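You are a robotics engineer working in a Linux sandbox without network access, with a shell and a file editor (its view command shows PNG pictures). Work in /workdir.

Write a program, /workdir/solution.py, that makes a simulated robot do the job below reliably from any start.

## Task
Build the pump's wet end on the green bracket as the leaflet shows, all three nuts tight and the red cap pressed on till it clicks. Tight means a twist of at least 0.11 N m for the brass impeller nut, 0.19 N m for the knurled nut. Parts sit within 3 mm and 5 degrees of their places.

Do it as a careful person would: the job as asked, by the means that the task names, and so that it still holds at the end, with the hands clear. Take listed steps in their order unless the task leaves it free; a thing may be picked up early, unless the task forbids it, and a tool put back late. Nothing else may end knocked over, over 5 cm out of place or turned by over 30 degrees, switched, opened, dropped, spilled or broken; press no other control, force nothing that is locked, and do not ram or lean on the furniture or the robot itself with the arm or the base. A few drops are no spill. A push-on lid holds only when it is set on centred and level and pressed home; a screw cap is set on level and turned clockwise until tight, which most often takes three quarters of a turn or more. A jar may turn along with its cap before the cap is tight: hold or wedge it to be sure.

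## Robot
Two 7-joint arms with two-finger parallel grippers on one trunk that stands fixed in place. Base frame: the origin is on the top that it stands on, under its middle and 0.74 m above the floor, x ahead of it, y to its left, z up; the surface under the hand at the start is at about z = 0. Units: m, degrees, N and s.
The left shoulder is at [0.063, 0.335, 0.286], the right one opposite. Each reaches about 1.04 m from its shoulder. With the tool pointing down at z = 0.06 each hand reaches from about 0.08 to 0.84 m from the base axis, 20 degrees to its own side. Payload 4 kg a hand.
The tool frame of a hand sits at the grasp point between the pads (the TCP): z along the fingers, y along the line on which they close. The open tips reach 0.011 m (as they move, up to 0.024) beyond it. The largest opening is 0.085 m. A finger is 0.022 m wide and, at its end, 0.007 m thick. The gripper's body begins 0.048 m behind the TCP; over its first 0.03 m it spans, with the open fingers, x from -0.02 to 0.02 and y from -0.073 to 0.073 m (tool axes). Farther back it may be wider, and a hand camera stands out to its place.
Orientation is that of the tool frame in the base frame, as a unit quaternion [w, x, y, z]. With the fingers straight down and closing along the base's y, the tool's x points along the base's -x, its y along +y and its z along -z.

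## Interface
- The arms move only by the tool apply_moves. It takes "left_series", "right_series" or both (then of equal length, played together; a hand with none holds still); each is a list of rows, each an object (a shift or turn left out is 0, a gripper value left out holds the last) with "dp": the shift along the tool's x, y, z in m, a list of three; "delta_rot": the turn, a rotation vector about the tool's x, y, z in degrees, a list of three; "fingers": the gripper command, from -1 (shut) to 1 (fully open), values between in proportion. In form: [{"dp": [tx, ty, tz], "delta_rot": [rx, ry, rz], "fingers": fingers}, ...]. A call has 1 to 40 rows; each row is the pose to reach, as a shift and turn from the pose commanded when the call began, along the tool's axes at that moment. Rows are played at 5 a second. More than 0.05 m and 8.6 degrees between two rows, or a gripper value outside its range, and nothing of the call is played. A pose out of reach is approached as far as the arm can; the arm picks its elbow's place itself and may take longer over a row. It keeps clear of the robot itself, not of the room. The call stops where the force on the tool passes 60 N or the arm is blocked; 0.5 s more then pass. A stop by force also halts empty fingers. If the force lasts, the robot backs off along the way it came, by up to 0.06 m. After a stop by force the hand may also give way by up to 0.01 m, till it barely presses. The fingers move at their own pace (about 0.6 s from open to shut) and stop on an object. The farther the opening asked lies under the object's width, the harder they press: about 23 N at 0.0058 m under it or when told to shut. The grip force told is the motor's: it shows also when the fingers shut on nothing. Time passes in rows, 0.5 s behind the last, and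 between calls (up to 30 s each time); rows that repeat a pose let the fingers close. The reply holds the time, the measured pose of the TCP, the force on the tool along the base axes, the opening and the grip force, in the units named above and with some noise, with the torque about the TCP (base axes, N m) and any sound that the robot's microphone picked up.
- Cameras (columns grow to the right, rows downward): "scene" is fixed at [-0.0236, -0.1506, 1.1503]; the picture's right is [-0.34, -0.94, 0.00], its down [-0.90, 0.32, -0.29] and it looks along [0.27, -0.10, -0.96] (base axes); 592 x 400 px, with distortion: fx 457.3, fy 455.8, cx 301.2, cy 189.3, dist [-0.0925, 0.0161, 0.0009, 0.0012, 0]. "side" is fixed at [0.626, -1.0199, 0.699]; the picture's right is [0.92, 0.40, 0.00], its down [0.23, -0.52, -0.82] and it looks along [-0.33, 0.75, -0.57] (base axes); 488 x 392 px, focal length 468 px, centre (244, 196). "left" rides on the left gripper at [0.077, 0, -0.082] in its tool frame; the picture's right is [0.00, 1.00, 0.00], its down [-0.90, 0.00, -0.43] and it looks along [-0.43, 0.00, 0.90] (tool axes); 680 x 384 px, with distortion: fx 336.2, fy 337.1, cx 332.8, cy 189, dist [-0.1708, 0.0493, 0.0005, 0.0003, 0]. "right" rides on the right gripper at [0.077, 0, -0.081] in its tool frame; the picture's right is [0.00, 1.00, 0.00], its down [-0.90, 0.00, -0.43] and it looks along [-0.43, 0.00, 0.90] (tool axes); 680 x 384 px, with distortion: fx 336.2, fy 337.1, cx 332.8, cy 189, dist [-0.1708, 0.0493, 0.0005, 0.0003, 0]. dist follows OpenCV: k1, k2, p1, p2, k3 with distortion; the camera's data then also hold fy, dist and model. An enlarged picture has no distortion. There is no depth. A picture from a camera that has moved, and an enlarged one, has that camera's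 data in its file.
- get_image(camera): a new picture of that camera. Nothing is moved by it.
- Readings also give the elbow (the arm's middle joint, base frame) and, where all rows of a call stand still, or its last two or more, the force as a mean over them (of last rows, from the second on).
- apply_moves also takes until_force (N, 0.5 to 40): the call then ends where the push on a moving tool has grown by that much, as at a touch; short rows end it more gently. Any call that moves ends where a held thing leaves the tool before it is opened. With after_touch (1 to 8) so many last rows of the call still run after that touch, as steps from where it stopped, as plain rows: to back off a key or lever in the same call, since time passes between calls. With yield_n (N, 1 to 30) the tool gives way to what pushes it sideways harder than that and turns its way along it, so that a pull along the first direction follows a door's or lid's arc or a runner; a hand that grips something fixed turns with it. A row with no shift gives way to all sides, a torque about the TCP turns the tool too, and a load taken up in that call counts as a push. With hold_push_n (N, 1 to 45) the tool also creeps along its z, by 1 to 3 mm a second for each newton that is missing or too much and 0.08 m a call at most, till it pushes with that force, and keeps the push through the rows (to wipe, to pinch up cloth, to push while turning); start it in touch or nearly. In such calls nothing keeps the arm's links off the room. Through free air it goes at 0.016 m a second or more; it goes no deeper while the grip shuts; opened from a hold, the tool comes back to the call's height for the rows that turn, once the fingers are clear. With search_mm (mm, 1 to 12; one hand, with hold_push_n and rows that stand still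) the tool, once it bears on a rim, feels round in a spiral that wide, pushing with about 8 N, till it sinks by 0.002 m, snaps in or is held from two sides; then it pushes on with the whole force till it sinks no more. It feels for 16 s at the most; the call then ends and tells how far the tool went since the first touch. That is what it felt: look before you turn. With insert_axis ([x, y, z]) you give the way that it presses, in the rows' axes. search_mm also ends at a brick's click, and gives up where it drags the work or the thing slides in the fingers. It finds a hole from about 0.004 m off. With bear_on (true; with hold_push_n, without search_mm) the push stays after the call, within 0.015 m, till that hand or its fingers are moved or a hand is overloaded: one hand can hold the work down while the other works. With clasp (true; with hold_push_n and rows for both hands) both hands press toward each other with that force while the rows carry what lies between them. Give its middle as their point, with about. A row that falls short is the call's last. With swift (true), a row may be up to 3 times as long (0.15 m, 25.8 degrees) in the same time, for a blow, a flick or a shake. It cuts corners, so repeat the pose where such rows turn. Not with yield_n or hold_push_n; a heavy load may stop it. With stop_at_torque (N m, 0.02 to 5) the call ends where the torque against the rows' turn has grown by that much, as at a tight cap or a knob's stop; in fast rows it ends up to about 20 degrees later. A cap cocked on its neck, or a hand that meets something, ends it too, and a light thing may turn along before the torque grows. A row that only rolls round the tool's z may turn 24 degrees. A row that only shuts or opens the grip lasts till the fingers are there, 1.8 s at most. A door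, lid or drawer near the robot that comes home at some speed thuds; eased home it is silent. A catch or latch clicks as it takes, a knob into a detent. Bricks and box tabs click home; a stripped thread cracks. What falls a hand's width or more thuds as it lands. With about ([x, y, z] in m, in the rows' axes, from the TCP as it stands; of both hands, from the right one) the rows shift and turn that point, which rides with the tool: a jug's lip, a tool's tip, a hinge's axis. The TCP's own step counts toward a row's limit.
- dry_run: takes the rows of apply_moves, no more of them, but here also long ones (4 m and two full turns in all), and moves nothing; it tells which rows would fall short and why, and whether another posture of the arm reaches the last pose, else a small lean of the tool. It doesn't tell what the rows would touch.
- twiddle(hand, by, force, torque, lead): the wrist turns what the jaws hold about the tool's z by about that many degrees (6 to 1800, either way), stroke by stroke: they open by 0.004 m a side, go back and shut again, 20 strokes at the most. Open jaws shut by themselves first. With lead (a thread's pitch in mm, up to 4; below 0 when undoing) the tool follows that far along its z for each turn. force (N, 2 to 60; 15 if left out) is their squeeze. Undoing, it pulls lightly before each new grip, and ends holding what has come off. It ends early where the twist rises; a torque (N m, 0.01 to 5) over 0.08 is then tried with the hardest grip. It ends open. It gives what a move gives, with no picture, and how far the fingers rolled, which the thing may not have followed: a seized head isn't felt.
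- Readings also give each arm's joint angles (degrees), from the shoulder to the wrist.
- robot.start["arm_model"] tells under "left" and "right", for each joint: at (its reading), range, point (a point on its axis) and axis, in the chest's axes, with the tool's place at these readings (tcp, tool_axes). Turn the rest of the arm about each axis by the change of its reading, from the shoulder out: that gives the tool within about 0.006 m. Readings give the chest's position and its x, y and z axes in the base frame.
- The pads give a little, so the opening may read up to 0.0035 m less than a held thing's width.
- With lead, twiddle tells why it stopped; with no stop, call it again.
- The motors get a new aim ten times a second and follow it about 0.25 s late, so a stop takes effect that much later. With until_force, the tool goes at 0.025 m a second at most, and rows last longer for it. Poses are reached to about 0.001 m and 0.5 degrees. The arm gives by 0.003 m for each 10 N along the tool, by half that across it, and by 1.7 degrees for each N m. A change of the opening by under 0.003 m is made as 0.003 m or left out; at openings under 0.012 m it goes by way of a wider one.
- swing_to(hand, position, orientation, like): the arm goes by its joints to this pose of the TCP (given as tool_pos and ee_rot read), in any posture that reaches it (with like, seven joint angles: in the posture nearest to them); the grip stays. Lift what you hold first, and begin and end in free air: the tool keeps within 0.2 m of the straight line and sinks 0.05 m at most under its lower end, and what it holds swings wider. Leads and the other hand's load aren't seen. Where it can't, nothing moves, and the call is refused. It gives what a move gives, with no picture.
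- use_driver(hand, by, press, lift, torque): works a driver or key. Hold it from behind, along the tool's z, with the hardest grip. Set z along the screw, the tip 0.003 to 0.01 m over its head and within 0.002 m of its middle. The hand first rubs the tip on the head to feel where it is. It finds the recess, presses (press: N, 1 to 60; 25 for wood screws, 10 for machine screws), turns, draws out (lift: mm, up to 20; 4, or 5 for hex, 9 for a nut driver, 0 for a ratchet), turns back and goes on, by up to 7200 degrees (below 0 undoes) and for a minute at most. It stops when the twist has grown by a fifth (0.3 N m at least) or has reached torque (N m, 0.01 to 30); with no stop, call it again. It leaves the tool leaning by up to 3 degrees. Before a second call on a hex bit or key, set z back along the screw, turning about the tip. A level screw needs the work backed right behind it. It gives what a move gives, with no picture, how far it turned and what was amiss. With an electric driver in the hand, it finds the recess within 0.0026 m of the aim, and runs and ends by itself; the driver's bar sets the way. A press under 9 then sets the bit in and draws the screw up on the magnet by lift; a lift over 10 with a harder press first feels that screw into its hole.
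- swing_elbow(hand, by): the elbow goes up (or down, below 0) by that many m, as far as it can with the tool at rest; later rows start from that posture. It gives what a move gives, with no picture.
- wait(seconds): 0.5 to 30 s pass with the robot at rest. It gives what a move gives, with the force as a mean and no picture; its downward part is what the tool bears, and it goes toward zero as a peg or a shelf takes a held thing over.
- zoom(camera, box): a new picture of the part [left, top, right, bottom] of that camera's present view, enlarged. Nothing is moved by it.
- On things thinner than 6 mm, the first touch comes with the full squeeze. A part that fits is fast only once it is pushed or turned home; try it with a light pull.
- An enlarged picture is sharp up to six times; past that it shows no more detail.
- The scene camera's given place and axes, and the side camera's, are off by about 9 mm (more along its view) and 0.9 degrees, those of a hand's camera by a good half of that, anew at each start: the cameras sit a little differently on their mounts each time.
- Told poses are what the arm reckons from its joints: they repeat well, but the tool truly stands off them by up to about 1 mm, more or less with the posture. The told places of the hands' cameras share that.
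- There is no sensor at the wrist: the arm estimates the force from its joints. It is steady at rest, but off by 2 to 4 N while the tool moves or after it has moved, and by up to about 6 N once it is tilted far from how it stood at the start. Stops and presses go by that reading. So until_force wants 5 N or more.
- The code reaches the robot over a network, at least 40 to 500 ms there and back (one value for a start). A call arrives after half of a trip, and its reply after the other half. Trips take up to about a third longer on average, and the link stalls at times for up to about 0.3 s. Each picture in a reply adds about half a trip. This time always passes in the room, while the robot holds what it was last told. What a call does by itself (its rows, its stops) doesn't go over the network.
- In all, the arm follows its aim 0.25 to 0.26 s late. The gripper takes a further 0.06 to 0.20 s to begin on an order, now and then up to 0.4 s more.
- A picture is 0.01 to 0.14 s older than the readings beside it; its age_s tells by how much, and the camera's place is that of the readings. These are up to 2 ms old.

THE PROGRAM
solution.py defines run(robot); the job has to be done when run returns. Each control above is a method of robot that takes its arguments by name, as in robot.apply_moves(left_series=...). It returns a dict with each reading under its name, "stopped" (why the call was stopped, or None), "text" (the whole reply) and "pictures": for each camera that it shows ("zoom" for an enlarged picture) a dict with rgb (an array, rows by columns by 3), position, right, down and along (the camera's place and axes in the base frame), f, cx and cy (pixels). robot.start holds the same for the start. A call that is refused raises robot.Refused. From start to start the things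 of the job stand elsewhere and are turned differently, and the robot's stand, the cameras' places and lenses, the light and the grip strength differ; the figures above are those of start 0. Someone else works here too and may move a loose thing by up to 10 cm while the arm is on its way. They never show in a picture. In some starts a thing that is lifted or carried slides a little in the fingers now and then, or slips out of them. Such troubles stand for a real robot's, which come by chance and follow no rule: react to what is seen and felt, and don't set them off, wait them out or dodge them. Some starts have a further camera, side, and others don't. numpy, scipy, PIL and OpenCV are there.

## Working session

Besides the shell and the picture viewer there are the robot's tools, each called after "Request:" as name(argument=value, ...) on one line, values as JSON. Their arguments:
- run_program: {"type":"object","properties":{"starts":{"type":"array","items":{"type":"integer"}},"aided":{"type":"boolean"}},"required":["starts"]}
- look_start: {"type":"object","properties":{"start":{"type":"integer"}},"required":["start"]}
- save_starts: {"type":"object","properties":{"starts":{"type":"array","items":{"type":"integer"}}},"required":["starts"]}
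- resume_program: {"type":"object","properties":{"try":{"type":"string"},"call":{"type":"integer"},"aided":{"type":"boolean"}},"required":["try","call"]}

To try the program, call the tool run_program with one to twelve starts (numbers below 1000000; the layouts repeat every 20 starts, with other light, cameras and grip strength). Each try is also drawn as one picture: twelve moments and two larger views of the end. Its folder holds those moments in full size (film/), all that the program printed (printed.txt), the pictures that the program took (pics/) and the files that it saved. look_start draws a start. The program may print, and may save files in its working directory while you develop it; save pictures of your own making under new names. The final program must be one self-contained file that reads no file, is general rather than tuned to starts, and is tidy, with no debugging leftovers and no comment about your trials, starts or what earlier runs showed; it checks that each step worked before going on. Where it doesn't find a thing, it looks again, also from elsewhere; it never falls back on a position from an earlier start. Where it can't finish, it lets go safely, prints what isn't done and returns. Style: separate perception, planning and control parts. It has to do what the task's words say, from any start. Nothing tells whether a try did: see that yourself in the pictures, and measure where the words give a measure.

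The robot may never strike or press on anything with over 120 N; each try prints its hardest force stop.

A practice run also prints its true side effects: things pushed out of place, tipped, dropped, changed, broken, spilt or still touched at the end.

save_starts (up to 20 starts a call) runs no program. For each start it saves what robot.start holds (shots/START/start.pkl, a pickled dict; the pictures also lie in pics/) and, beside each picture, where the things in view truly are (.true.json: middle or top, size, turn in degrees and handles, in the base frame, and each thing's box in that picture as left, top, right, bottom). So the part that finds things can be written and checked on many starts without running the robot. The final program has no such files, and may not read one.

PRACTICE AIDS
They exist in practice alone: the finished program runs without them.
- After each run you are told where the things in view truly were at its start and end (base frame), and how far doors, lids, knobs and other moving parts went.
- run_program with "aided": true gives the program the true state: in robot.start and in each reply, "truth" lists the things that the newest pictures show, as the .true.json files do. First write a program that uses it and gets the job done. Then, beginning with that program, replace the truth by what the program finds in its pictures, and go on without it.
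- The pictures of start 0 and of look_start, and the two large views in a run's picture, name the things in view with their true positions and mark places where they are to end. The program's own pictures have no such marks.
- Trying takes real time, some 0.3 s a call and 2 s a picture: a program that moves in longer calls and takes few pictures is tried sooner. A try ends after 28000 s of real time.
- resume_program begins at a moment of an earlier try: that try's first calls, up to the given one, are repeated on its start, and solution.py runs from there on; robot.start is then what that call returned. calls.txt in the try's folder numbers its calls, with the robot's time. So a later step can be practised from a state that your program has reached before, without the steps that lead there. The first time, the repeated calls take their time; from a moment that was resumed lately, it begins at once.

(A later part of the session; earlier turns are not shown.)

```bash
cd /workdir; cat src/f_hands.py src/g_crew.py
```

```text
# ======================================================================================
# Control: the hands
# ======================================================================================

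ELBOW_FROM_WALL = 0.115  # the least distance of an elbow's middle


class Trouble(Exception):
    """A step did not work out."""


class Link:
    """The line to the robot, with its latest readings and the sounds that it has heard."""

    def __init__(self, robot):
        self.robot, self.readings, self.sounds = robot, robot.start, ""

    def call(self, name, **arguments):
        try:
            reply = getattr(self.robot, name)(**arguments)
        except self.robot.Refused as refusal:
            raise Trouble(f"the robot refused {name}: {refusal}") from refusal
        if "left_tool_pos" in reply:
            self.readings = reply
        self.sounds += str(reply.get("heard") or "")
        return reply

    def has_heard(self, *sounds):
        return any(sound in self.sounds for sound in sounds)


class Hand:
    """One arm with its gripper and its camera."""

    def __init__(self, link, side):
        self.link, self.side, self.arm = link, side, Arm(link.readings, side)
        picture = link.readings["pictures"][side]
        self.lens = Lens(picture)
        self.told_mount = self.pose.inverse() @ told_camera(picture)
        self.mount_error = Pose()
        self.bracket = None        # where this hand finds the bracket
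        self.aim = self.pose       # the pose last commanded
        self.opening = WIDEST      # the opening last commanded
        self.held = None           # a Thing, its pose in the tool frame
        self.grip = 0.0            # the opening at which it was taken

    def reading(self, name):
        return self.link.readings[f"{self.side}_{name}"]

    @property
    def pose(self):
        w, x, y, z = self.reading("ee_rot")
        return Pose(self.reading("tool_pos"), Rotation.from_quat([x, y, z, w]).as_matrix())

    @property
    def width(self):
        return self.reading("grip_width")

    @property
    def angles(self):
        return np.array(self.reading("joint angles"))

    @property
    def twist(self):
        """How far the elbow has wandered round from its place on top."""
        return abs(self.angles[2])

    @property
    def winding(self):
        """How far the tool is rolled from the middle of the wrist's range."""
        roll = self.arm.sense * self.angles[6]
        return roll + wrap(self.arm.polar(self.aim)[3] - 180 - roll)

    @property
    def skeleton(self):
        return self.arm.skeleton(np.array(self.reading("elbow")), self.pose)

    @property
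    def mount(self):
        return self.told_mount @ self.mount_error

    @property
    def body(self):
        """Points of the hand and of what it holds, in the tool frame."""
        if self.held:
            return np.vstack([hand_points(round(self.grip / MM)), self.held.pose.out(self.held.kind.hull)])
        return hand_points(round(max(self.opening, self.width) / MM))

    @property
    def load(self):
        """The pose of what it holds."""
        return self.pose @ self.held.pose

    def rows(self, poses):
        steps = [self.aim.inverse() @ pose for pose in poses]
        fingers = float(np.clip(2 * self.opening / WIDEST - 1, -1, 1))
        return {f"{self.side}_series": [{"dp": step.p.tolist(), "delta_rot": rotvec_of(step.R).tolist(), "fingers": fingers}
                                        for step in steps]}

    def safe_rows(self, poses, least_gap):
        """How many of the poses may go into one call: few if they take the elbow near the wall, none that take it too near."""
        gaps = self.arm.wall_gap(np.array(list(self.arm.elbow_path(self.angles, poses))))
        clear, far = (int(np.cumprod(gaps > least).sum()) for least in (least_gap, least_gap + 0.08))
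        return min(clear, far + 4)

    def follow(self, poses, rest=0, **options):
        """Moves through the poses and rests for so many rows. Returns why it was stopped, or None."""
        poses, stopped, lifts = list(poses) + [poses[-1]] * rest, None, 0
        least_gap = min(ELBOW_FROM_WALL, self.arm.wall_gap(np.array(self.reading("elbow"))) - 8 * MM)
        while poses and not stopped:
            batch = list(takewhile(lambda pose: length(rotvec_of(self.aim.R.T @ pose.R)) < 165, poses[:40]))
            count = len(batch) if options else self.safe_rows(batch, least_gap)
            if not count:
                lifts += 1
                self.link.call("swing_elbow", hand=self.side, by=0.3)
                stopped = "the elbow would meet the wall" if lifts > 12 else None
                continue
            stopped = self.link.call("apply_moves", **self.rows(poses[:count]), **options)["stopped"]
            self.aim, poses = poses[count - 1], poses[count:]
            if any("out of reach" in name for name in self.link.readings):
                stopped = stopped or "the arm fell short"
        if stopped or "hold_push_n" in options:
            self.aim = self.pose
        if self.held and (self.width < self.grip / 2 or "left the tool" in str(stopped)):
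            name, self.held = self.held.kind.name, None
            raise Trouble(f"the {name} left the fingers")
        return stopped

    def move(self, goal, rest=0):
        """A straight move through free air."""
        stopped = self.follow(straight(self.aim, goal), rest)
        if stopped:
            raise Trouble(stopped)

    def feel(self, goal, force, step=0.01):
        """A slow straight move that ends at a touch, with the aim on its line. Returns the touch's height, or None."""
        start, way = self.aim, goal.p - self.aim.p
        if not self.follow(straight(start, goal, step), rest=1, until_force=force):
            return None
        height = self.pose.p[2]
        self.follow([self.aim])
        self.aim = between(start, goal, (self.pose.p - start.p) @ way / max(way @ way, MM ** 2))
        return height

    def lower(self, goal, force, deep_enough, step=0.01):
        """Feels its way down toward the goal. Returns False if it is stopped twice at the same height, above deep_enough."""
        last = np.inf
        for _ in range(4):
            height = self.feel(goal, force, step)
            if height is None or height < deep_enough:
                if height and self.pose.p[2] > height + 0.7 * MM:
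                    self.move(self.aim.at_height(height + 0.3 * MM))
                return True
            if abs(height - last) < MM:
                break
            last = height
            self.move(goal.at_height(last + 3 * MM), rest=1)
        return False

    def feel_about(self):
        """Bears down on what it touches and feels round in a small spiral for the way in."""
        self.follow([self.aim], rest=2, hold_push_n=9, search_mm=2, insert_axis=(-UP @ self.aim.R).tolist())

    def settle(self, goal, within=0.35 * MM):
        """Goes to a pose and takes out what the arm misses it by. Short steps stick, so each new try takes a run-up."""
        self.move(goal, rest=2)
        for attempt in range(7):
            miss, askew = self.pose.p - goal.p, length(rotvec_of(goal.R.T @ self.pose.R)) > 0.7
            if length(miss[:2]) < within and abs(miss[2]) < MM and not askew:
                return
            self.aim = Pose(goal.p + miss * (1 if length(miss) > MM else 0.5), self.pose.R if askew else goal.R)
            self.follow([goal.shifted(direction(140 * attempt) * 2.5 * MM + UP * MM), goal], rest=2)

    def set_opening(self, opening):
        self.opening = opening
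        self.follow([self.aim], rest=1)

    def let_go(self):
        self.held = None
        self.set_opening(min(WIDEST, self.grip + 9 * MM))

    def swing(self, goal):
        """Goes by the joints to a pose high over everything, and into the posture with the elbow up."""
        x, y, z, w = Rotation.from_matrix(goal.R).as_quat()
        stopped = self.link.call("swing_to", hand=self.side, position=goal.p.tolist(), orientation=[w, x, y, z],
                                 like=self.arm.posture(goal).tolist())["stopped"]
        self.aim = self.pose if stopped else goal
        if stopped:
            raise Trouble(stopped)

    def can_follow(self, poses):
        """Whether the robot finds these poses in reach and clear of itself."""
        poses = poses[::-1][::len(poses) // 40 + 1][::-1]
        return "fall short" not in self.link.call("dry_run", **self.rows(poses))["text"]

    def roll(self, by):
        now = self.arm.polar(self.aim)
        stopped = self.follow(sweep(self.arm, [now, now + [0, 0, 0, by, 0]]), rest=1)
        if stopped:
            raise Trouble(stopped)

    def unwind(self):
        """Rolls back by a flat or two if the wrist is near the end of its range."""
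        if abs(self.winding) > 145 or abs(self.angles[6]) > 150:
            self.roll(-120 * np.sign(self.winding))

    def twiddle(self, by, pitch, torque):
        """Turns the nut between the open fingers. Returns whether the twist rose to the torque.

        The hand first goes back by whole flats, so that its strokes keep to the middle of the wrist's range.
        """
        flats = round((np.sign(by) * min(abs(by), 180) / 2 - self.winding) / 60)
        if flats:
            self.roll(60 * flats)
        stopped = self.link.call("twiddle", hand=self.side, by=float(by), force=15, torque=torque, lead=pitch)["stopped"]
        self.aim, self.opening = Pose.tool(self.pose.p, self.pose.yaw), self.width
        if stopped and "twist" not in stopped:
            raise Trouble(stopped)
        self.unwind()
        return bool(stopped)

    def view_of(self, picture):
        """A picture of this hand's camera, with the fingers marked as hiding what lies behind them."""
        camera = told_camera(picture) @ self.mount_error
        view = View(picture, camera, camera @ self.mount.inverse())
        for low, high in finger_boxes(self.width):
            view.cover(view.tool.out(box_points(np.minimum(low, high) - MM, np.maximum(low, high) + MM)))
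        return view

    def look(self, points=None):
        """A view of everything ahead, or an enlarged one of these points."""
        if points is None:
            return self.view_of(self.link.call("get_image", camera=self.side)["pictures"][self.side])
        pixels = self.lens.pixels((self.pose @ self.mount).into(points))
        return self.zoom(zoom_box(pixels, self.lens.size))

    def look_at(self, thing, margin=5 * MM):
        low, high = np.array([[-1, -1, 0], [1, 1, 0]]) * thing.kind.radius + [[0, 0, 0], [0, 0, thing.kind.height]]
        return self.look(thing.pose.out(box_points(low - margin, high + margin)))

    def zoom(self, box):
        return self.view_of(self.link.call("zoom", camera=self.side, box=box)["pictures"]["zoom"])


# ======================================================================================
# Control: getting about, and looking round the bench
# ======================================================================================

MOST_TWIST = 55


class Crew:
    """The two hands. One of them works while the other waits out of the way."""

    def __init__(self, robot):
        self.link = Link(robot)
        self.hands = {side: Hand(self.link, side) for side in SIDES}
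        self.arms = {side: hand.arm for side, hand in self.hands.items()}
        self.room = Room(self.arms.values())
        self.active = None

    def other(self, hand):
        return next(other for other in self.hands.values() if other is not hand)

    def go(self, hand, goal, rest=0):
        route = plan_route(hand.arm, self.room, hand.aim, goal, hand.body, hand.held)
        stopped = hand.follow(route, rest) if route else "there is no clear way"
        if stopped:
            raise Trouble(stopped)

    def try_to_go(self, hand, goal, beyond=()):
        """Goes to the goal, and comes to rest there, if the robot can get there and to the poses beyond it."""
        route = plan_route(hand.arm, self.room, hand.aim, goal, hand.body if hand.held else hand_points(85), hand.held)
        if not route or not hand.can_follow(route + list(beyond)):
            return False
        stopped = hand.follow(route, rest=4)
        if stopped:
            raise Trouble(stopped)
        return True

    def go_home(self, hand, most_twist=MOST_TWIST):
        """Takes a hand high over the bench, and there brings its elbow up again if it has wandered."""
        home = plan_home(hand.arm, self.room, hand.arm.polar(hand.aim)[3])
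        self.go(hand, home)
        if hand.twist > most_twist:
            hand.swing(home)

    def park(self, hand):
        self.go_home(hand)
        hand.swing(hand.arm.parking)
        self.active = None

    def park_both(self):
        """Gives each arm its place to wait and takes it there, the one that is in the other's way first."""
        waiting = sorted(self.hands.values(), key=lambda hand: length(hand.pose.p - self.room.bracket.p))
        for hand in waiting:
            hand.arm.parking = plan_parking(hand.arm, self.room, self.other(hand).arm)
        for _ in range(6):
            hand = waiting.pop(0)
            hand.arm.neighbour = self.other(hand).skeleton
            try:
                self.park(hand)
            except Trouble:
                waiting.append(hand)
            if not waiting:
                for hand in self.hands.values():
                    hand.arm.neighbour = self.other(hand).skeleton
                return
        raise Trouble("the arms cannot get out of each other's way")

    def engage(self, hand):
        """Makes this the working hand, with its elbow well up."""
        if self.active is not hand:
            if self.active:
                self.park(self.active)
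            hand.arm.neighbour = self.other(hand).skeleton
            hand.swing(plan_home(hand.arm, self.room))
            self.active = hand
        elif hand.twist > MOST_TWIST and not hand.held:
            self.go_home(hand)

    def travel(self, hand, goal, rest=0):
        self.engage(hand)
        self.go(hand, goal, rest)

    def turn_eye(self, hand, point, yaw, lean, distance):
        """Turns the hand's camera on a point, from about the side that is asked. Returns whether that could be done."""
        self.engage(hand)
        poses = plan_eyes(hand.arm, self.room, hand.mount, point, yaw, lean, distance)
        return any(self.try_to_go(hand, pose) for pose in islice(poses, 8))


class Scout:
    """Finds out where things are, and enters them in the room."""

    def __init__(self, crew):
        self.crew, self.room, self.hands = crew, crew.room, list(crew.hands.values())
        self.fixed_cameras = {name: Lens(picture) for name, picture in crew.link.readings["pictures"].items() if name not in SIDES}

    def fixed_view(self, camera, box=None):
        if box:
            picture = self.crew.link.call("zoom", camera=camera, box=box)["pictures"]["zoom"]
        else:
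            picture = self.crew.link.call("get_image", camera=camera)["pictures"][camera]
        return View(picture, told_camera(picture))

    def wide_views(self):
        return [self.fixed_view(camera) for camera in self.fixed_cameras] + [hand.look() for hand in self.hands]

    def map_bench(self):
        """Finds the bracket and the leaflet, and takes the arms out of the way."""
        self.room.bracket, views = self.seek_bracket()
        self.place_leaflet(views, self.room.bracket.nudged([0, 300, 0, 0, 0, 0]))
        self.crew.park_both()

    def seek_bracket(self):
        """Returns the bracket's pose and the views that were taken. Till it is found, the hands only draw back and turn."""
        for turn_by in (0, 0, 45, -45, 90, -90, None):
            views = self.wide_views()
            bracket = find_bracket(views[-2:]) or find_bracket(
                [self.fixed_view(camera, box) for camera, lens in self.fixed_cameras.items() for box in tile_boxes(lens.size)])
            if bracket:
                return bracket, views
            for hand in self.hands if turn_by is not None else ():
                now = hand.arm.polar(hand.aim)
                drawn_back = np.r_[min(now[0], 0.3), now[1], HOME_HEIGHT, now[3:]]
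                turned = np.r_[drawn_back[:3], 180 + turn_by, 0] if now[0] < 0.31 else drawn_back
                hand.follow(sweep(hand.arm, [now, drawn_back, turned]), rest=3)
        raise Trouble("the bracket is nowhere to be seen")

    def place_leaflet(self, views, near):
        leaflet, _ = fit_leaflet(views, near, 0.15, np.arange(-9, 10, 3))
        self.room.leaflet, _ = fit_leaflet(views, leaflet, 0.02, np.arange(-3, 4))

    def bracket_shape(self, bracket):
        return BRACKET.shape.among([(thing.kind.shape, bracket.inverse() @ thing.pose) for thing in self.room.built])

    def calibrate(self, hand):
        """Looks at the bracket from several sides, to learn how the hand's camera sits and where the bracket is."""
        if hand.bracket:
            return
        near, sightings, span = self.room.bracket, [], 0.04
        hand.opening = WIDEST
        for yaw, lean in ((180, 15), (115, -10), (245, -10), (180, -25), (140, 10), (220, 10), (90, 0), (270, 0)):
            if not self.crew.turn_eye(hand, near.out([0, 0, 0.06]), yaw, lean, 0.29):
                continue
            view = hand.look(near.out(box_points((-0.07 - span, -0.05 - span, 0), (0.07 + span, 0.05 + span, SHAFT_TOP))))
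            seen = fit_bracket_closely(view, self.bracket_shape(near), near, span)
            if seen.score > 0.45:
                sightings.append((view.camera, view.camera.inverse() @ seen.pose))
                near, span = Pose.upright(seen.pose.p * [1, 1, 0], seen.pose.yaw), 0.02
            answers = [solve_mount(chosen, near) for chosen in combinations(sightings, 4)]
            mount_error, bracket, miss = min(answers, key=lambda answer: answer[2], default=(None, None, np.inf))
            if miss < 0.5 * MM:
                first = not any(other.bracket for other in self.hands)
                hand.mount_error, hand.bracket, self.room.bracket = mount_error, bracket, bracket
                if first:
                    self.check_leaflet(hand)
                return
        raise Trouble(f"the {hand.side} camera's views of the bracket do not agree")

    def check_leaflet(self, hand):
        """Looks at the leaflet with a camera that is known to be true."""
        leaflet = self.room.leaflet
        yaw = (leaflet.yaw + 90 - heading(leaflet.p - hand.arm.shoulder)) % 360
        if self.crew.turn_eye(hand, leaflet.out([0, -0.07, 0.04]), np.clip(yaw, 110, 250), 0, 0.45):
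            self.place_leaflet([hand.look()], leaflet)

    def mask(self, view):
        """Marks what hides the bench in a view."""
        profile = (LEAFLET_FOOT * 1.06, -LEAFLET_FOOT, LEAFLET_FOOT + LEAFLET_RISE * [1, 1, 1.03])
        corners = [point + [sign * 0.51 * LEAFLET_SIZE[0], 0, 0] for sign in (1, -1) for point in profile]
        view.cover(self.room.leaflet.out(np.vstack([np.linspace(a, b, 12) for a, b in product(corners, corners)])))
        view.cover(self.room.bracket.out(box_points(PLATE[0] * [1, 1, 0], PLATE[1])))
        view.cover(box_points(*STAND_PLATE, 0.02))
        for thing in self.room.built:
            view.cover(thing.pose.out(thing.kind.hull))
        for x, y, radius, top in self.room.robot:
            view.cover(np.vstack([ring_points(radius, z, 8) for z in np.linspace(0, top, 12)]) + [x, y, 0])
        return view

    def missing(self, kind):
        """How many parts of a kind are neither built in nor known to be on the bench."""
        return self.room.unbuilt(kind) - len(self.room.known(kind))

    def identify(self, hand, guesses):
        """Takes an enlarged look at a place; returns the part that stands there, or None."""
        largest = max(guesses, key=lambda guess: guess.kind.radius)
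        span = 12 * MM if any(guess.kind in self.room.upset for guess in guesses) else 4 * MM
        return recognise(self.mask(hand.look_at(largest, span + 4 * MM)), guesses, span, self.room.possible())

    def scan(self, hand, views):
        """Enters the parts that these views of the hand's camera show."""
        guesses = []
        for top, kind in product([TopView(self.mask(view)) for view in views], filter(self.room.unbuilt, PARTS)):
            guesses += top.candidates(kind, 0.28 if kind.faint else 0.45)
            if kind in self.room.upset and self.missing(kind) > 0:
                guesses += top.lumps(kind)
        guesses.sort(key=lambda guess: -guess.score)
        for sign, known in self.room.cartons.items():
            self.room.cartons[sign] = free_of_cartons(views, self.room.leaflet, sign, known)
        while guesses:
            place = guesses[0].pose.p
            here = [guess for guess in guesses if length(guess.pose.p - place) < 12 * MM]
            guesses = [guess for guess in guesses if guess not in here]
            on_free_bench = self.room.gaps(place[None] + UP * 0.005, self.room.robot)[0] > -0.02
            is_new = all(length(thing.pose.p - place) > min(thing.kind.radius, 0.022) + 0.008 for thing in self.room.known())
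            thing = self.identify(hand, here) if on_free_bench and is_new else None
            if thing:
                self.enter(thing)

    def enter(self, thing):
        """Adds a part to the room. If that makes one too many, the nearest of the others has been moved there."""
        distance = lambda other: length(other.pose.p - thing.pose.p)
        self.room.loose = [other for other in self.room.loose if other.is_sure or distance(other) > 0.02]
        thing.doubted = len(self.room.misses_at(thing)) >= 2
        others = self.room.known(thing.kind.part)
        if thing.is_sure and others and self.missing(thing.kind.part) <= 0:
            self.room.loose.remove(min(others, key=distance))
        self.room.loose.append(thing)

    def survey(self, kinds, around, height, looks):
        """Looks over the bench, outward from a place, until no part of these kinds is missing."""
        cells = self.room.free_cells()
        worth = np.exp(-np.linalg.norm(cells - around * [1, 1, 0], axis=1) / 0.15)
        for _ in range(looks):
            if not any(self.missing(kind) > 0 for kind in kinds):
                return
            hands = sorted(self.hands, key=lambda hand: hand is not self.crew.active)
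            hand, pose = plan_lookout(hands, self.room, cells, worth, height)
            if hand is None:
                return
            self.calibrate(hand)
            hand.opening = WIDEST
            self.crew.engage(hand)
            eye = (pose @ hand.mount).p
            near = np.linalg.norm((cells - eye)[:, :2], axis=1) < eye[2]
            worth[near] *= 0.7
            if self.crew.try_to_go(hand, pose):
                views = [hand.zoom(box) for box in tile_boxes(hand.lens.size)]
                self.scan(hand, views)
                patches = cells[:, None] + ring_points(0.025, 0.01, 6)
                shown = np.any([view.shows(view.pixels(patches)).all(1) for view in views], axis=0)
                worth[near & shown & self.room.in_sight(eye, cells)] *= 0.02
```

```bash
cd /workdir; cat src/h_job.py
```

```text
# ======================================================================================
# Control: fetching the parts
# ======================================================================================

class Picker:
    """Takes parts from the bench."""

    def __init__(self, crew, scout):
        self.crew, self.scout, self.room = crew, scout, crew.room

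    def fetch(self, kind):
        """Returns a hand that holds a part of this kind as it is to be fitted; till then, it is set down and taken anew."""
        if self.scout.missing(kind) > 0:
            self.search(kind)
        things = self.likely(kind) or [thing for thing in self.room.loose if thing.kind.part is kind]
        for _ in range(4):
            if self.pick_up(things).suits:
                return self.crew.active
            things = [self.set_down(self.crew.active)]
        raise Trouble("it cannot be taken as it has to be fitted")

    def likely(self, kind):
        """The parts of a kind that are worth a try."""
        return self.room.known(kind) or [thing for thing in self.room.loose if thing.kind.part is kind and not thing.doubted]

    def search(self, kind):
        """Looks for a part round the working hand, and failing that, takes stock of the whole bench anew."""
        self.room.upset.add(kind)
        self.scout.survey([kind], self.crew.active.pose.p, 0.3, 3)
        if not self.likely(kind):
            self.crew.go_home(self.crew.active)
            self.room.loose.clear()
            self.scout.survey(PARTS, self.room.bracket.p, 0.34, 14)

    def forget(self, things):
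        self.room.loose = [other for other in self.room.loose if all(length(other.pose.p - thing.pose.p) > 0.012 for thing in things)]

    def approach(self, things):
        """Brings a hand over one of the things, for the best grasp that the robot can make; the working hand is preferred."""
        costs = {grasp: grasp.cost for thing in things for grasp in plan_grasps(self.crew.arms, self.room, thing)}
        for _ in range(min(len(costs), 50)):
            grasp = min(costs, key=lambda grasp: costs[grasp] + 12 * (self.crew.hands[grasp.side] is not self.crew.active))
            costs = {other: cost + other.likeness(grasp) for other, cost in costs.items() if other is not grasp}
            hand = self.crew.hands[grasp.side]
            self.scout.calibrate(hand)
            self.crew.engage(hand)
            hand.opening = grasp.opening
            if self.crew.try_to_go(hand, grasp.hover, [grasp.pose]):
                return hand, grasp
        self.forget(things)
        self.room.misses += [Grasp(thing, "", 0, 0) for thing in things] * 2
        raise Trouble("none is to be seen within reach")

    def spot(self, hand, grasp):
        """Looks what stands under the hovering hand. Returns the grasp, set right by what is seen."""
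        thing, kind = grasp.thing, grasp.thing.kind
        seen = recognise(hand.look_at(thing, 10 * MM), [thing], 8 * MM, self.room.possible())
        self.forget([thing])
        if seen:
            self.scout.enter(seen)
        if not seen or seen.kind is not kind or kind.lies and abs(wrap(seen.pose.yaw - thing.pose.yaw)) > 25:
            raise Trouble("it is no longer as it was")
        return grasp.adjusted(seen)

    def spot_closely(self, hand, grasp):
        """Looks once more at an upright part that the fingers have come near to."""
        thing = grasp.thing
        if thing.kind in PARTS:
            seen = fit_standing([hand.look_at(thing)], thing.kind, thing.pose)
            if seen.score < 0.55 * min(thing.score, 0.7):
                self.forget([thing])
                raise Trouble("it is no longer as it was")
            thing.pose = seen.pose
        return grasp.adjusted(thing)

    def pick_up(self, things):
        hand, grasp = self.approach(things)
        try:
            grasp = self.take(hand, self.spot(hand, grasp))
        except Trouble:
            self.room.misses.append(grasp)
            raise
        self.room.misses = [miss for miss in self.room.misses if miss not in self.room.misses_at(grasp.thing)]
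        on_the_work = length((grasp.pose.p - self.room.bracket.p)[:2]) < 0.07
        hand.move(grasp.pose.shifted(UP * max(HOVER, on_the_work * (SHAFT_TOP + 0.015 - grasp.thing.pose.p[2]))))
        return grasp

    def take(self, hand, grasp):
        """Goes down from over a part and shuts the fingers on it."""
        thing, kind = grasp.thing, grasp.thing.kind
        self.scout.scan(hand, [hand.look()])
        if self.room.clearance(grasp.pose.out(hand.body), thing) < -MM:
            raise Trouble("something stands in the way")
        hand.settle(grasp.pose.shifted(UP * (kind.height - kind.grip_level + 0.006)), within=0.7 * MM)
        grasp = self.spot_closely(hand, grasp)
        if not hand.lower(grasp.pose, 8, grasp.pose.p[2] + MM):
            raise Trouble("the fingers met something")
        hand.move(hand.aim, rest=1)
        self.spot_closely(hand, grasp)
        hand.set_opening(0)
        self.forget([thing])
        if abs(hand.width - kind.grip_width) > 4 * MM:
            hand.set_opening(grasp.opening)
            raise Trouble("the fingers missed it")
        hand.held, hand.grip = Thing(kind.part, hand.pose.inverse() @ thing.pose @ kind.attitude), hand.width
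        hand.held.pose.p[1] = 0
        return grasp

    def set_down(self, hand):
        """Leaves the held part in a free place, upright if the hand can lean that far."""
        leans = [lean for _, lean in plan_righting(hand.held.pose)]
        if leans[0] > 25:
            self.crew.go_home(hand, 25)
        plan = partial(plan_set_downs, self.crew.arms, hand.side, self.room, hand.held, hand.body)
        goals = (goal for lean in leans for goal in islice(plan(lean), 25))
        goal = next((goal for goal in goals if self.crew.try_to_go(hand, goal.shifted(UP * 0.02), [goal])), None)
        if goal is None:
            raise Trouble("there is no free place to set it down")
        hand.lower(goal.shifted(-UP * 2 * MM), 6, goal.p[2] + 2 * MM, step=0.005)
        thing = at_rest(hand.held.kind, hand.load)
        hand.let_go()
        self.room.loose.append(thing)
        hand.move(hand.aim.shifted(UP * HOVER))
        return thing


# ======================================================================================
# Control: fitting the parts
# ======================================================================================

OVER_THE_WORK = 0.18        # the height of a hand that looks at the work
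SIDES_OF_VIEW = (0, -35, 35, -70)  # turns of that hand; bright steel looks different from each side
LOWEST_TURNING_TIPS = 0.128  # lower than this, fingers that turn a knurled nut would meet the cover's inlet


class Fitter:
    """Puts parts on the bracket and makes them fast."""

    def __init__(self, crew, scout):
        self.crew, self.scout, self.room = crew, scout, crew.room
        self.offers = dict.fromkeys(STEPS, 0)  # how often each step's part has been held over its seat

    def check_load(self, hand):
        """Looks how the part lies in the fingers."""
        seen = fit_held(hand.look_at(Thing(hand.held.kind, hand.load), 8 * MM), hand.held)
        if seen.score < (0.25 if seen.kind.faint else 0.35):
            raise Trouble("it does not lie in the fingers as it should")
        hand.held = seen
        if hand.load.tilt > (4 if seen.kind in NUTS else 9):
            raise Trouble("it lies askew in the fingers")

    def line_up(self, hand, step):
        """Holds the part just over its shaft or stud. Returns its seat, as measured from there, and the tool's yaw."""
        seat = hand.bracket @ step.seat
        yaw = plan_fitting_yaw(hand.arm, hand.held, seat, hand.bracket)
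        if step.kind in NUTS:
            yaw += SIDES_OF_VIEW[self.offers[step] % len(SIDES_OF_VIEW)]
        self.crew.travel(hand, tool_over(hand.held, seat.at_height(step.entry + 0.015), yaw), rest=4)
        self.offers[step] += 1
        self.check_load(hand)
        view = hand.look(hand.bracket.out(box_points((-0.07, -0.05, 0), (0.07, 0.05, SHAFT_TOP))))
        view.cover(hand.load.out(step.kind.hull))
        seat = refit_bracket(view, self.scout.bracket_shape(hand.bracket), hand.bracket) @ step.seat
        hand.settle(tool_over(hand.held, seat.at_height(step.entry + 0.004), yaw))
        return seat, yaw

    def put_on(self, hand, step):
        """Lowers the held part onto its shaft or stud and leaves it there."""
        for _ in range(3):
            seat, yaw = self.line_up(hand, step)
            way = self.start_nut if step.pitch else self.nest if step.kind in CASINGS else self.slide_on
            if way(hand, step, seat, yaw):
                return
            hand.move(hand.aim.shifted(UP * (step.entry + 0.015 - hand.load.p[2])))
        raise Trouble("it does not go down")

    def slide_on(self, hand, step, seat, yaw):
        """Lowers the part as far as the shaft lets the hand go, and lets it go there. Returns whether it went down."""
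        goal = tool_over(hand.held, seat.shifted(-UP * 1.5 * MM), yaw)
        goal = goal.at_height(max(goal.p[2], SHAFT_TOP - PALM_BEHIND_TCP + 1.5 * MM))
        deep_enough = tool_over(hand.held, seat.at_height(step.entry - MM), yaw).p[2] if step.kind is CAP else goal.p[2] + 3.5 * MM
        if not hand.lower(goal, 10, deep_enough):
            hand.feel_about()
            if not hand.lower(hand.pose.at_height(goal.p[2]), 10, deep_enough):
                return False
        hand.let_go()
        return True

    def nest(self, hand, step, seat, yaw):
        """Sets a casing over its spigot and lets it go there. Returns whether it went down."""
        seated = tool_over(hand.held, seat, yaw)
        over = seated.shifted(UP * 6 * MM)
        if not hand.lower(over, 10, over.p[2] + MM):
            return False
        hand.settle(over)
        deep_enough = seated.p[2] + 1.3 * MM
        if not hand.lower(seated.shifted(-UP * 2 * MM), 8, deep_enough, step=0.004):
            hand.feel_about()
            if hand.pose.p[2] > deep_enough:
                return False
        hand.let_go()
        return True

    def start_nut(self, hand, step, seat, yaw):
        """Presses the nut on its thread and gives it half a turn. Returns whether it went onto the thread."""
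        deep_enough = tool_over(hand.held, seat.at_height(step.entry - 2.2 * MM), yaw).p[2]
        if not hand.lower(tool_over(hand.held, seat, yaw), 7, deep_enough, step=0.004):
            return False
        axis = Pose(hand.aim.out(hand.held.pose.p))
        hand.follow([axis.nudged([0, 0, 0, 0, 0, -by]) @ axis.inverse() @ hand.aim for by in range(8, 161, 8)], hold_push_n=5)
        if hand.pose.p[2] > deep_enough:
            return False
        hand.let_go()
        return True

    def rise(self, hand):
        hand.move(hand.aim.at_height(max(OVER_THE_WORK, hand.aim.p[2] + 0.02)), rest=4)

    def go_over(self, hand, step, turned=0):
        """Brings the empty hand to where it looks down on a seat."""
        seat = hand.bracket @ step.seat
        nothing = Thing(step.kind, Pose.tool([0, 0, 0], 0).inverse())
        yaw = plan_fitting_yaw(hand.arm, nothing, seat, hand.bracket) + turned
        hand.opening = min(WIDEST, step.kind.grip_width + 12 * MM)
        self.crew.travel(hand, Pose.tool(seat.at_height(max(OVER_THE_WORK, seat.p[2] + 0.06)).p, yaw), rest=4)

    def look_for(self, hand, step):
        """The part on or over its seat, looked for from several sides; or None."""
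        self.rise(hand)
        for turned in SIDES_OF_VIEW:
            self.go_over(hand, step, turned)
            seen = self.examine(hand, step)
            if seen:
                return seen
        return None

    def find(self, hand, step):
        return self.examine(hand, step) or self.look_for(hand, step)

    def examine(self, hand, step):
        """The part as it is seen on or over its seat, or None."""
        seat = hand.bracket @ step.seat
        others = [thing for thing in self.room.built if length(thing.pose.p - seat.p) > MM or thing.kind is not step.kind]
        view = hand.look_at(Thing(step.kind, seat), 0.012)
        seen = fit_seated(view, step.kind, seat, others)
        return seen if is_borne_out(view, seen, 0.16) else None

    def reach_for_nut(self, hand, step):
        """Sets the open fingers round a nut that is on its thread. Returns how far it stands over its seat."""
        hand.move(hand.aim, rest=2)
        nut = self.find(hand, step)
        if nut is None:
            raise Trouble("it is not on its thread")
        seat = hand.bracket @ step.seat
        gap = nut.pose.p[2] - seat.p[2]
        yaw = hand.pose.yaw + (wrap(nut.pose.yaw - hand.pose.yaw, 60) if step.kind.flats else 0)
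        goal = Grasp(Thing(step.kind, seat.at_height(nut.pose.p[2])), hand.side, yaw, 0).pose
        if step.kind is KNURLED_NUT:
            lowest = LOWEST_TURNING_TIPS + tip_reach(step.kind.grip_width) + np.clip(gap, 0, 2.5 * MM)
            goal = goal.at_height(max(goal.p[2], lowest))
        if hand.pose.p[2] > goal.p[2] + 4 * MM:
            hand.move(goal.at_height(hand.aim.p[2]))
            if not hand.lower(goal, 8, goal.p[2] + 2 * MM):
                raise Trouble("the fingers met something")
        hand.settle(goal, within=0.6 * MM)
        return gap

    def run_down(self, hand, step):
        """Turns a nut of the cover down till it nearly bears; any farther, and alone, it would tip the cover."""
        for _ in range(6):
            by = 360 * (self.reach_for_nut(hand, step) - 0.6 * MM) / (step.pitch * MM)
            if by < 90 or hand.twiddle(min(by, 900), step.pitch, 1.15 * step.torque) or by <= 900:
                return
        raise Trouble("it does not run down")

    def tighten(self, hand, step):
        """Turns a nut till it twice withstands more twist than it has to."""
        for _ in range(7):
            by = 360 * self.reach_for_nut(hand, step) / (step.pitch * MM)
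            if hand.twiddle(np.clip(by + 360, 360, 900), step.pitch, 1.15 * step.torque):
                if any(hand.twiddle(60, step.pitch, factor * step.torque) for factor in (1.7, 1.15)):
                    return
        raise Trouble("it does not get tight")

    def clamp_cover(self):
        """Tightens the cover's nuts. If one gets tight too high up, the other has tipped the cover and is eased off."""
        hand = self.crew.active
        for step, other in (COVER_NUTS[::-1], COVER_NUTS):
            self.go_over(hand, step)
            self.tighten(hand, step)
            self.rise(hand)
            nut = self.find(hand, step)
            if nut and nut.pose.p[2] > step.seat.p[2] + 2 * MM:
                self.go_over(hand, other)
                self.reach_for_nut(hand, other)
                hand.twiddle(-400, -other.pitch, 5 * other.torque)
                raise Trouble("the cover is not level")

    def press_home(self, hand, step):
        """Presses the cap down with the nearly shut fingers, till it clicks."""
        seat = hand.bracket @ step.seat
        over = Pose.tool(seat.at_height(step.entry + CAP.height + 0.006 + tip_reach(0)).p, hand.pose.yaw)
        hand.move(over)
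        hand.set_opening(0.016)
        for _ in range(3):
            hand.feel(over.shifted(-UP * 0.036), 38, step=0.002)
            hand.follow(straight(hand.aim, over))
            if hand.link.has_heard("snap", "click"):
                hand.set_opening(WIDEST)
                return
        raise Trouble("it does not click")


# ======================================================================================
# Control: the job
# ======================================================================================

ATTEMPTS = 20


def is_seated(seen, step):
    return bool(seen) and seen.pose.p[2] < step.seat.p[2] + 2.8 * MM


class Job:
    """Goes through the steps of the leaflet."""

    def __init__(self, robot):
        self.crew = Crew(robot)
        self.scout, self.room = Scout(self.crew), self.crew.room
        self.picker, self.fitter = Picker(self.crew, self.scout), Fitter(self.crew, self.scout)

    def persist(self, name, action):
        """Tries an action till it works, getting clear after each failure."""
        for _ in range(ATTEMPTS):
            try:
                return action()
            except Trouble as trouble:
                print(f"Trouble with the {name}: {trouble}.")
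                self.get_clear()
        raise Trouble(f"the {name} could not be managed")

    def get_clear(self):
        """Lifts the working hand away from what it was at, and sets down what it holds."""
        hand = self.crew.active
        if hand:
            with suppress(Trouble):
                if not hand.held and hand.opening < 0.02:
                    hand.set_opening(0.03)
                way = straight(hand.aim, hand.aim.at_height(max(hand.aim.p[2] + 0.02, 0.2)), 0.025)
                hand.follow([hand.aim, *takewhile(lambda pose: box_gaps(pose.out(hand.body), *STAND_PLATE).min() > 0, way)])
                if hand.aim.p[2] > 0.19 and abs(hand.angles[6]) > 170:
                    hand.unwind()
                if hand.held:
                    self.picker.set_down(hand)

    def prepare(self):
        self.scout.map_bench()
        self.persist("survey", lambda: self.scout.survey(PARTS, self.room.bracket.p, HOME_HEIGHT, 8))

    def do(self, step):
        self.persist(step.kind.name, partial(self.fit, step))
        if step is COVER_NUTS[-1]:
            self.persist("knurled nuts", self.fitter.clamp_cover)

    def fit(self, step):
        """Gets a part onto its seat, unless an earlier attempt has left it there, and makes it fast."""
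        fitter = self.fitter
        if not (fitter.offers[step] and self.scout.missing(step.kind) > 0 and self.is_in_place(step)):
            hand = self.picker.fetch(step.kind)
            self.crew.link.sounds = ""
            fitter.put_on(hand, step)
        hand = self.crew.active
        if step.kind is CAP:
            fitter.press_home(hand, step)
        elif step.kind is BRASS_NUT:
            fitter.tighten(hand, step)
        elif step.kind is KNURLED_NUT:
            fitter.run_down(hand, step)
        fitter.rise(hand)
        if step.kind is not KNURLED_NUT and not is_seated(fitter.find(hand, step), step):
            raise Trouble("it is not to be seen on its seat")
        self.room.built.append(Thing(step.kind, hand.bracket @ step.seat))

    def is_in_place(self, step):
        """Whether the part is found on its seat or ready to be driven there. One that has stuck counts as loose again."""
        seen = self.fitter.look_for(self.crew.active, step)
        if seen and not (step.pitch or step.kind is CAP or is_seated(seen, step)):
            self.room.loose.append(replace(seen, pose=Pose.upright(seen.pose.p, seen.pose.yaw)))
            return False
        return bool(seen)

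    def stand_clear(self):
        self.get_clear()
        if self.crew.active:
            with suppress(Trouble):
                self.crew.go_home(self.crew.active)


def run(robot):
    job, left = Job(robot), list(STEPS)
    try:
        job.prepare()
        while left:
            job.do(left[0])
            left.pop(0)
    except Trouble as trouble:
        print(f"Stopping: {trouble}.")
    job.stand_clear()
    print("Not done: " + ", ".join(step.kind.name for step in left) + "." if left else "The wet end is built.")
```

```bash
cd /workdir; cat tmp/s3.py; echo ------; cat tmp/t7.py; echo ------; cat dev/ov.py; echo -----; cat dev/dbg.py dev/foot.py dev/ed.py
```

```text
exec(open('/workdir/dev/ov.py').read())
L=[e for e in pickle.load(open('/workdir/runs/033_start60/log.pkl','rb')) if e['tag']=='rec' and e.get('kind')=='diffuser ring' and e['lie']==90]
K=[k for k in TIPPED if k.part is DIFFUSER][0]; I=[]
good=[e for e in L if length(e['pose'][0][:2]-[.226,.019])<.006]; bad=[e for e in L if e not in good] if 0 else [e for e in L if length(e['pose'][0][:2]-[.226,.019])>=.006]
print(len(good),len(bad),[round(e['score'],2) for e in bad])
for e in bad[:2]+good[:8]+bad[2:10]:
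    v=unpack(e); P=Pose(*e['pose']); S=[fit_standing([v],K,P.nudged([0,0,0,0,0,b]),8*MM).score for b in (0,180)]
    I.append(tag(crop(v,P,K,230,overlay(v,K.shape,P,mask=False)),f"{wrap(P.yaw):.0f} {S[0]:.2f} flip {S[1]:.2f}"))
sheet(I,cols=6,size=(230,230))
------
exec(open('/workdir/dev/ov.py').read()); import collections
C=collections.Counter(); I=[]
def test(s,v,k,p,down):
    fam=next((f for f in LOOK_ALIKES if k in f),())
    r=recognise(v,[Thing(k,p)],4*MM,[x for x in PARTS+TIPPED if x.part is k and (down or not x.lies) or x in fam])
    ang=round(np.degrees(np.arctan2(length((v.camera.p-p.p)[:2]),v.camera.p[2])))
    key=(k.name,down,r and r.kind.part is k and round(r.kind.attitude.tilt)); C[key]+=1
    if key[2]!=180*down or key[2] is False:
        I.append(tag(tag(crop(v,p,k,160,overlay(v,r.kind.shape if r else None,r.pose if r else None)),f"{s} {k.name[:6]} {down} -> {r and r.kind.name[:4]} {r and round(r.kind.attitude.tilt)}"),f"{r and round(r.score,2)} a{ang} d{v.camera.p[2]:.2f}",26))
n=0
for e in loadall(26)+loadall(21):
    if e['tag']!='rec' or 'kind' not in e or e.get('lie',0)==90: continue
    k=KINDS[e['kind']]; p=Pose(*e['pose'])
    if k not in (CHAMBER,DIFFUSER,SPRING,CERAMIC): continue
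    down=0
    if e['start']==53 and k is SPRING: n+=1; down=int(n>6)
    if e['start']==52 and k is CHAMBER: down=int(p.p[1]<.15)
    if e['start']==51 and k is SPRING and C[k.name,0,0]>25: continue
    test(e['start'],unpack(e),k,p,down)
for e in loadall(26):
    if e['tag']=='rec' and e['start']==52 and length(e['guesses'][0][1][0][:2]-[.077,-.261])<.003: test(52,unpack(e),DIFFUSER,Pose([.073,-.25,0]),1)
for e in loadall(24)+loadall(25):
    if e['tag']=='tip' and e['truth'] and e['truth']['tilt']>170 and e['kind']!='knurled nut': test(0,unpack(e),KINDS[e['kind']],Pose(np.array(e['truth']['centre'])*[1,1,0]),1)
print(sorted(C.items(),key=str)); sheet(I[:50],cols=10,size=(160,160))
------
import glob,pickle,sys
src='\n\n'.join(open(f).read() for f in sorted(glob.glob('/workdir/src/[a-z]_*.py')))
exec(compile(src,'solution','exec'))
np.set_printoptions(legacy='1.25',suppress=True,precision=2,linewidth=170)
def overlay(view,shape,pose,im=None,col=(0,0,255),mask=True):
    if im is None:
        im=view.rgb[:,:,::-1].copy()
        if mask:
            cs,_=cv2.findContours(1-view.clear,cv2.RETR_LIST,cv2.CHAIN_APPROX_SIMPLE); cv2.drawContours(im,cs,-1,(255,128,0),1)
    if shape is not None:
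        _,px,n=view.edges(shape,pose)
        for p in px: cv2.circle(im,(int(p[0]*16),int(p[1]*16)),14,col,-1,cv2.LINE_AA,4)
    return im
def sheet(I,name='tmp/a.png',cols=3,size=(680,384),crop=None):
    I=[cv2.resize(i,size,interpolation=cv2.INTER_AREA) if i.shape[1::-1]!=size else i for i in I]
    if crop: I=[i[:,crop[0]:crop[1]] for i in I]
    while len(I)%cols: I.append(np.zeros_like(I[0]))
    cv2.imwrite('/workdir/'+name,np.vstack([np.hstack(I[i:i+cols]) for i in range(0,len(I),cols)]))
def unpack(e):
    v=View({'rgb':e['rgb'],'f':e['focal'][0],'fy':e['focal'][1],'cx':e['centre'][0]+.5,'cy':e['centre'][1]+.5,'dist':e['bend']},Pose(*e['camera']),Pose(*e['tool']) if e['tool'] else None)
    v.clear=np.unpackbits(e['clear'])[:v.clear.size].reshape(v.clear.shape).copy(); return v
def load(run):
    return pickle.load(open(glob.glob(f'/workdir/runs/{run:03d}_*/log.pkl')[0],'rb'))
KINDS={k.name:k for k in [*PARTS,BRACKET]}
def label(im,t):
    im=im.copy(); cv2.putText(im,t,(125,16),0,.5,(0,0,0),3); cv2.putText(im,t,(125,16),0,.5,(0,255,255),1); return im
def loadall(run):
    out=[]
    for f in sorted(glob.glob(f'/workdir/runs/{run:03d}_*/log.pkl')):
        for e in pickle.load(open(f,'rb')): e['start']=int(f.split('start')[1].split('/')[0]); out.append(e)
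    return out
def crop(v,pose,kind,size=150,im=None):
    px=v.pixels(pose.out(kind.hull)); c=(px.min(0)+px.max(0))/2; h=(px.max(0)-px.min(0)).max()*.65
    M=np.array([[2*h/size,0,c[0]-h],[0,2*h/size,c[1]-h]])
    return cv2.warpAffine(v.rgb[:,:,::-1].copy() if im is None else im,M,(size,size),flags=cv2.INTER_LINEAR|cv2.WARP_INVERSE_MAP)
def tag(im,t,y=12):
    cv2.putText(im,t,(2,y),0,.4,(0,0,0),3); cv2.putText(im,t,(2,y),0,.4,(0,255,255),1); return im
-----

# ---- dev only ----
import pickle, time, traceback
np.set_printoptions(legacy='1.25', suppress=True, precision=2, linewidth=200)
LOG = []
def overlay(view, shape, pose, im=None, col=(0, 0, 255)):
    if im is None:
        im = view.rgb[:, :, ::-1].copy()
        cs, _ = cv2.findContours(1 - view.clear, cv2.RETR_LIST, cv2.CHAIN_APPROX_SIMPLE); cv2.drawContours(im, cs, -1, (255, 128, 0), 1)
    if shape is not None:
        _, px, n = view.edges(shape, pose)
        for p in px: cv2.circle(im, (int(p[0] * 16), int(p[1] * 16)), 14, col, -1, cv2.LINE_AA, 4)
    return im
def short(h):
    r = h.link.readings; s = h.side
    return f"t={r['time']} p={h.pose.p*1e3} yaw={h.pose.yaw:.1f} F={r[s+'_force']} Tz={r[s+'_ft_torque'][2]} w={h.width} gf={r[s+'_grip_force']} q={np.round(r[s+'_joint angles']).astype(int).tolist()}"
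def extra(reply):
    return {k: v for k, v in reply.items() if not k.startswith(('left_', 'right_', 'chest')) and k not in ('text', 'pictures', 'truth', 'time', 'arm_model') and v is not None}
def pack(tag, view, **more):
    l = view.lens
    LOG.append(dict(tag=tag, rgb=view.rgb, focal=l.focal, centre=l.centre, bend=l.bend, camera=(view.camera.p, view.camera.R),
                    tool=(view.tool.p, view.tool.R) if view.tool else None, clear=np.packbits(view.clear), **more))
def save():
    pickle.dump(LOG, open('log.pkl', 'wb'))
import sys, os
VERBOSE = True
_call = Link.call
def call(self, name, **a):
    t = time.time()
    r = _call(self, name, **a); self.count = getattr(self, 'count', 0) + 1
    if r.get('truth'): globals()['TRUTH'] = r['truth']
    if name in ('zoom', 'get_image', 'wait'): return r
    if name == 'dry_run':
        if 'short' in r['text']: print(f'  #{self.count} dry', r['text'][:200])
        return r
    s = a.get('hand') or [k for k in a if k.endswith('_series')][0][:-7]
    o = {k: (round(v, 2) if isinstance(v, float) else v) for k, v in a.items() if not k.endswith('_series') and k not in ('hand', 'position', 'orientation', 'like')}
    w, x, y, z = r[s+'_ee_rot']; P = Pose(r[s+'_tool_pos'], Rotation.from_quat([x, y, z, w]).as_matrix())
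    e = {k: (v[:110] if isinstance(v, str) else v) for k, v in extra(r).items()}
    e.update({k: v for k, v in r.items() if 'out of reach' in k})
    e = {k: v for k, v in e.items() if 'joints allow' not in k}
    print(f"  #{self.count} t={r['time']} {name[:5]} {s[0]} n={len(a.get(s+'_series', []))} {o or ''} p={(P.p*1e3).round(1).tolist()} yaw={wrap(P.yaw):.1f} F={r[s+'_force']} w={r[s+'_grip_width']*1e3:.1f} q={np.round(r[s+'_joint angles']).astype(int).tolist()} {e or ''}")
    return r
Link.call = call
def show(t): return 'None' if t is None else f"{t.kind.name}{round(t.kind.attitude.tilt) or ''} {(t.pose.p*1e3).round(1).tolist()} yaw={wrap(t.pose.yaw):.1f} tilt={min(t.pose.tilt,180-t.pose.tilt):.1f} s={t.score:.2f}"
def P2(p): return (p.p, p.R)
def wrapf(name, after):
    f = globals()[name]
    def g(*a, **k):
        r = f(*a, **k); after(r, *a, **k); return r
    globals()[name] = g
def a_rec(r, view, guesses, *a, **k):
    print('  recognise', [(g.kind.name[:5], round(g.score, 2)) for g in guesses[:2]], (guesses[0].pose.p[:2]*1e3).round().tolist(), '->', show(r), true_near(r.kind, r.pose) if r else true_near(guesses[0].kind, guesses[0].pose))
    pack('rec', view, guesses=[(g.kind.name, P2(g.pose), g.score) for g in guesses], **(dict(kind=r.kind.name, lie=round(r.kind.attitude.tilt), pose=P2(r.pose), score=r.score) if r else {}))
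wrapf('recognise', a_rec)
TRUTH = None
def true_near(kind, pose):
    T = TRUTH['things'] if isinstance(TRUTH, dict) else TRUTH or []
    mid = pose.out([0, 0, kind.height / 2])
    T = [t for t in T if {'seal chamber': 'chamber', 'inlet cover': 'cover'}.get(kind.name, kind.name.split()[0]) in t['name']]
    if not T: return ''
    t = min(T, key=lambda t: length(np.array(t['centre']) - mid))
    return f" | true-est {((np.array(t['centre']) - mid)*1e3).round(1).tolist()} tilt {t.get('tilt')}"
def a_held(r, view, thing):
    print('  held', show(r), 'was', (thing.pose.p*1e3).round(1).tolist(), round(wrap(thing.pose.yaw), 1), true_near(r.kind, view.tool @ r.pose)); pack('held', view, kind=r.kind.name, pose=P2(view.tool @ r.pose), score=r.score, before=P2(thing.pose))
wrapf('fit_held', a_held)
def a_seat(r, view, kind, seat, others):
    print('  seated', show(r), 'off', ((r.pose.p-seat.p)*1e3).round(1).tolist(), true_near(kind, r.pose)); pack('seated', view, kind=r.kind.name, pose=P2(r.pose), score=r.score, seat=P2(seat), others=[(o.kind.name, P2(o.pose)) for o in others])
wrapf('fit_seated', a_seat)
def a_cal(r, view, shape, near, span):
    print('  cal', show(r)); pack('cal', view, kind='bracket', pose=P2(r.pose), score=r.score, near=P2(near))
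wrapf('fit_bracket_closely', a_cal)
def a_refit(r, view, shape, known):
    print('  refit', ((r.p-known.p)*1e3).round(2).tolist(), round(wrap(r.yaw-known.yaw), 2), round(match_score([view], shape, r), 2)); pack('refit', view, kind='bracket', pose=P2(r), known=P2(known))
wrapf('refit_bracket', a_refit)
wrapf('solve_mount', lambda r, *a: print('  mount', r[0].p*1e3, rotvec_of(r[0].R), 'bracket', r[1].p*1e3, round(wrap(r[1].yaw), 2), 'miss', round(r[2]*1e3, 2)))
def a_fb(r, views):
    print('  find_bracket', None if r is None else (r.p*1e3, round(wrap(r.yaw), 1)))
    for v in views: pack('fb', v)
wrapf('find_bracket', a_fb)
def a_leaf(r, views, near, span, turns):
    print('  leaflet', r[0].p*1e3, round(wrap(r[0].yaw), 1), round(r[1], 2))
    if span > .1:
        for v in views: pack('leaf', v, near=P2(near))
wrapf('fit_leaflet', a_leaf)
_scan = Scout.scan
def scan(self, hand, views):
    for v in views: pack('scan', v, leaflet=P2(self.room.leaflet), bracket=P2(self.room.bracket))
    t = time.time(); _scan(self, hand, views)
    print('  scan', len(views), round(time.time()-t, 1), 's; missing', {k.name: self.missing(k) for k in PARTS if self.missing(k)})
Scout.scan = scan
_sc = Picker.spot_closely
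def spot_closely(self, hand, grasp):
    g = _sc(self, hand, grasp); print('  close', show(g.thing), true_near(g.thing.kind, g.thing.pose)); return g
Picker.spot_closely = spot_closely
_take = Picker.take
def take(self, hand, grasp):
    print(f'  take {grasp.side} lean={grasp.lean} yaw={wrap(grasp.yaw):.0f} cost={grasp.cost:.0f} suits={grasp.suits}'); return _take(self, hand, grasp)
Picker.take = take
_do = Job.do
def do(self, step):
    print(f'=== step {STEPS.index(step)} {step.kind.name} call {self.crew.link.count} real {time.time()-T0:.0f}')
    snapshot(self, STEPS.index(step))
    _do(self, step)
Job.do = do
def snapshot(job, i):
    r = job.room; th = lambda L: [(t.kind.name, P2(t.pose), t.score) for t in L]
    pickle.dump(dict(i=i, count=job.crew.link.count, bracket=P2(r.bracket), leaflet=P2(r.leaflet), cartons=dict(r.cartons), loose=th(r.loose), built=th(r.built), active=job.crew.active and job.crew.active.side,
        hands={s: dict(lens=h.lens.__dict__, told_mount=P2(h.told_mount), mount_error=P2(h.mount_error), bracket=h.bracket and P2(h.bracket), aim=P2(h.aim), opening=h.opening, parking=P2(h.arm.parking)) for s, h in job.crew.hands.items()}), open(f'state{i}.pkl', 'wb'))
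_run = run
T0 = time.time()
RESUME = globals().get('RESUME')
_print = print
TRACE = open('trace.txt', 'w')
def print(*a, **k):
    _print(*a, file=TRACE, flush=True)
    if a and isinstance(a[0], str) and not a[0].startswith(('  ', '===')): _print(*a)
def resumed(robot):
    S = pickle.load(open(RESUME, 'rb')); K = {k.name: k for k in PARTS}
    pics = {c: robot.get_image(camera=c)['pictures'][c] for c in ('left', 'right', 'scene')}
    robot.start = {**robot.start, **robot.wait(seconds=0.5), 'pictures': pics}
    def prepare(job):
        r = job.room; r.bracket, r.leaflet = Pose(*S['bracket']), Pose(*S['leaflet']); job.crew.link.count = S['count'] + 4; r.cartons.update(S.get('cartons', {}))
        r.loose[:] = [Thing(K[n], Pose(*p), *s) for n, p, *s in S['loose']]; r.built[:] = [Thing(K[n], Pose(*p)) for n, p, *s in S['built']]
        for s, h in job.crew.hands.items():
            d = S['hands'][s]; h.told_mount, h.mount_error, h.aim, h.opening = Pose(*d['told_mount']), Pose(*d['mount_error']), Pose(*d['aim']), d['opening']
            h.bracket = d['bracket'] and Pose(*d['bracket'])
        for s, h in job.crew.hands.items():
            o = job.crew.other(h); h.arm.parking = Pose(*S['hands'][s]['parking']) if 'parking' in S['hands'][s] else plan_parking(h.arm, r, o.arm)
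        for s, h in job.crew.hands.items():
            o = job.crew.other(h).arm; h.arm.neighbour = o.skeleton(o.elbow(o.posture(o.parking)), o.parking)
        job.crew.active = S['active'] and job.crew.hands[S['active']]
    Job.prepare = prepare
    do1 = Job.do
    Job.do = lambda self, step: do1(self, step) if STEPS.index(step) >= S['i'] else None
def run(robot):
    global T0; T0 = time.time()
    try:
        if RESUME: resumed(robot)
        _run(robot)
    except Exception: _print(traceback.format_exc()[-900:]); print('  ' + traceback.format_exc())
    print('real', round(time.time()-T0), 'cpu', round(time.process_time())); save()
import glob
def _path(k): return k if '/' in k else glob.glob(f'/workdir/src/{k}_*.py')[0]
def sub(path, old, new, count=1):
    path=_path(path); s=open(path).read()
    assert old in s, (path, old[:70])
    open(path,'w').write(s.replace(old,new,count))
def cut(path, start, end, new):
    path=_path(path); s=open(path).read(); i=s.index(start); j=s.index(end,i) if end else len(s)
    open(path,'w').write(s[:i]+new+s[j:])
```

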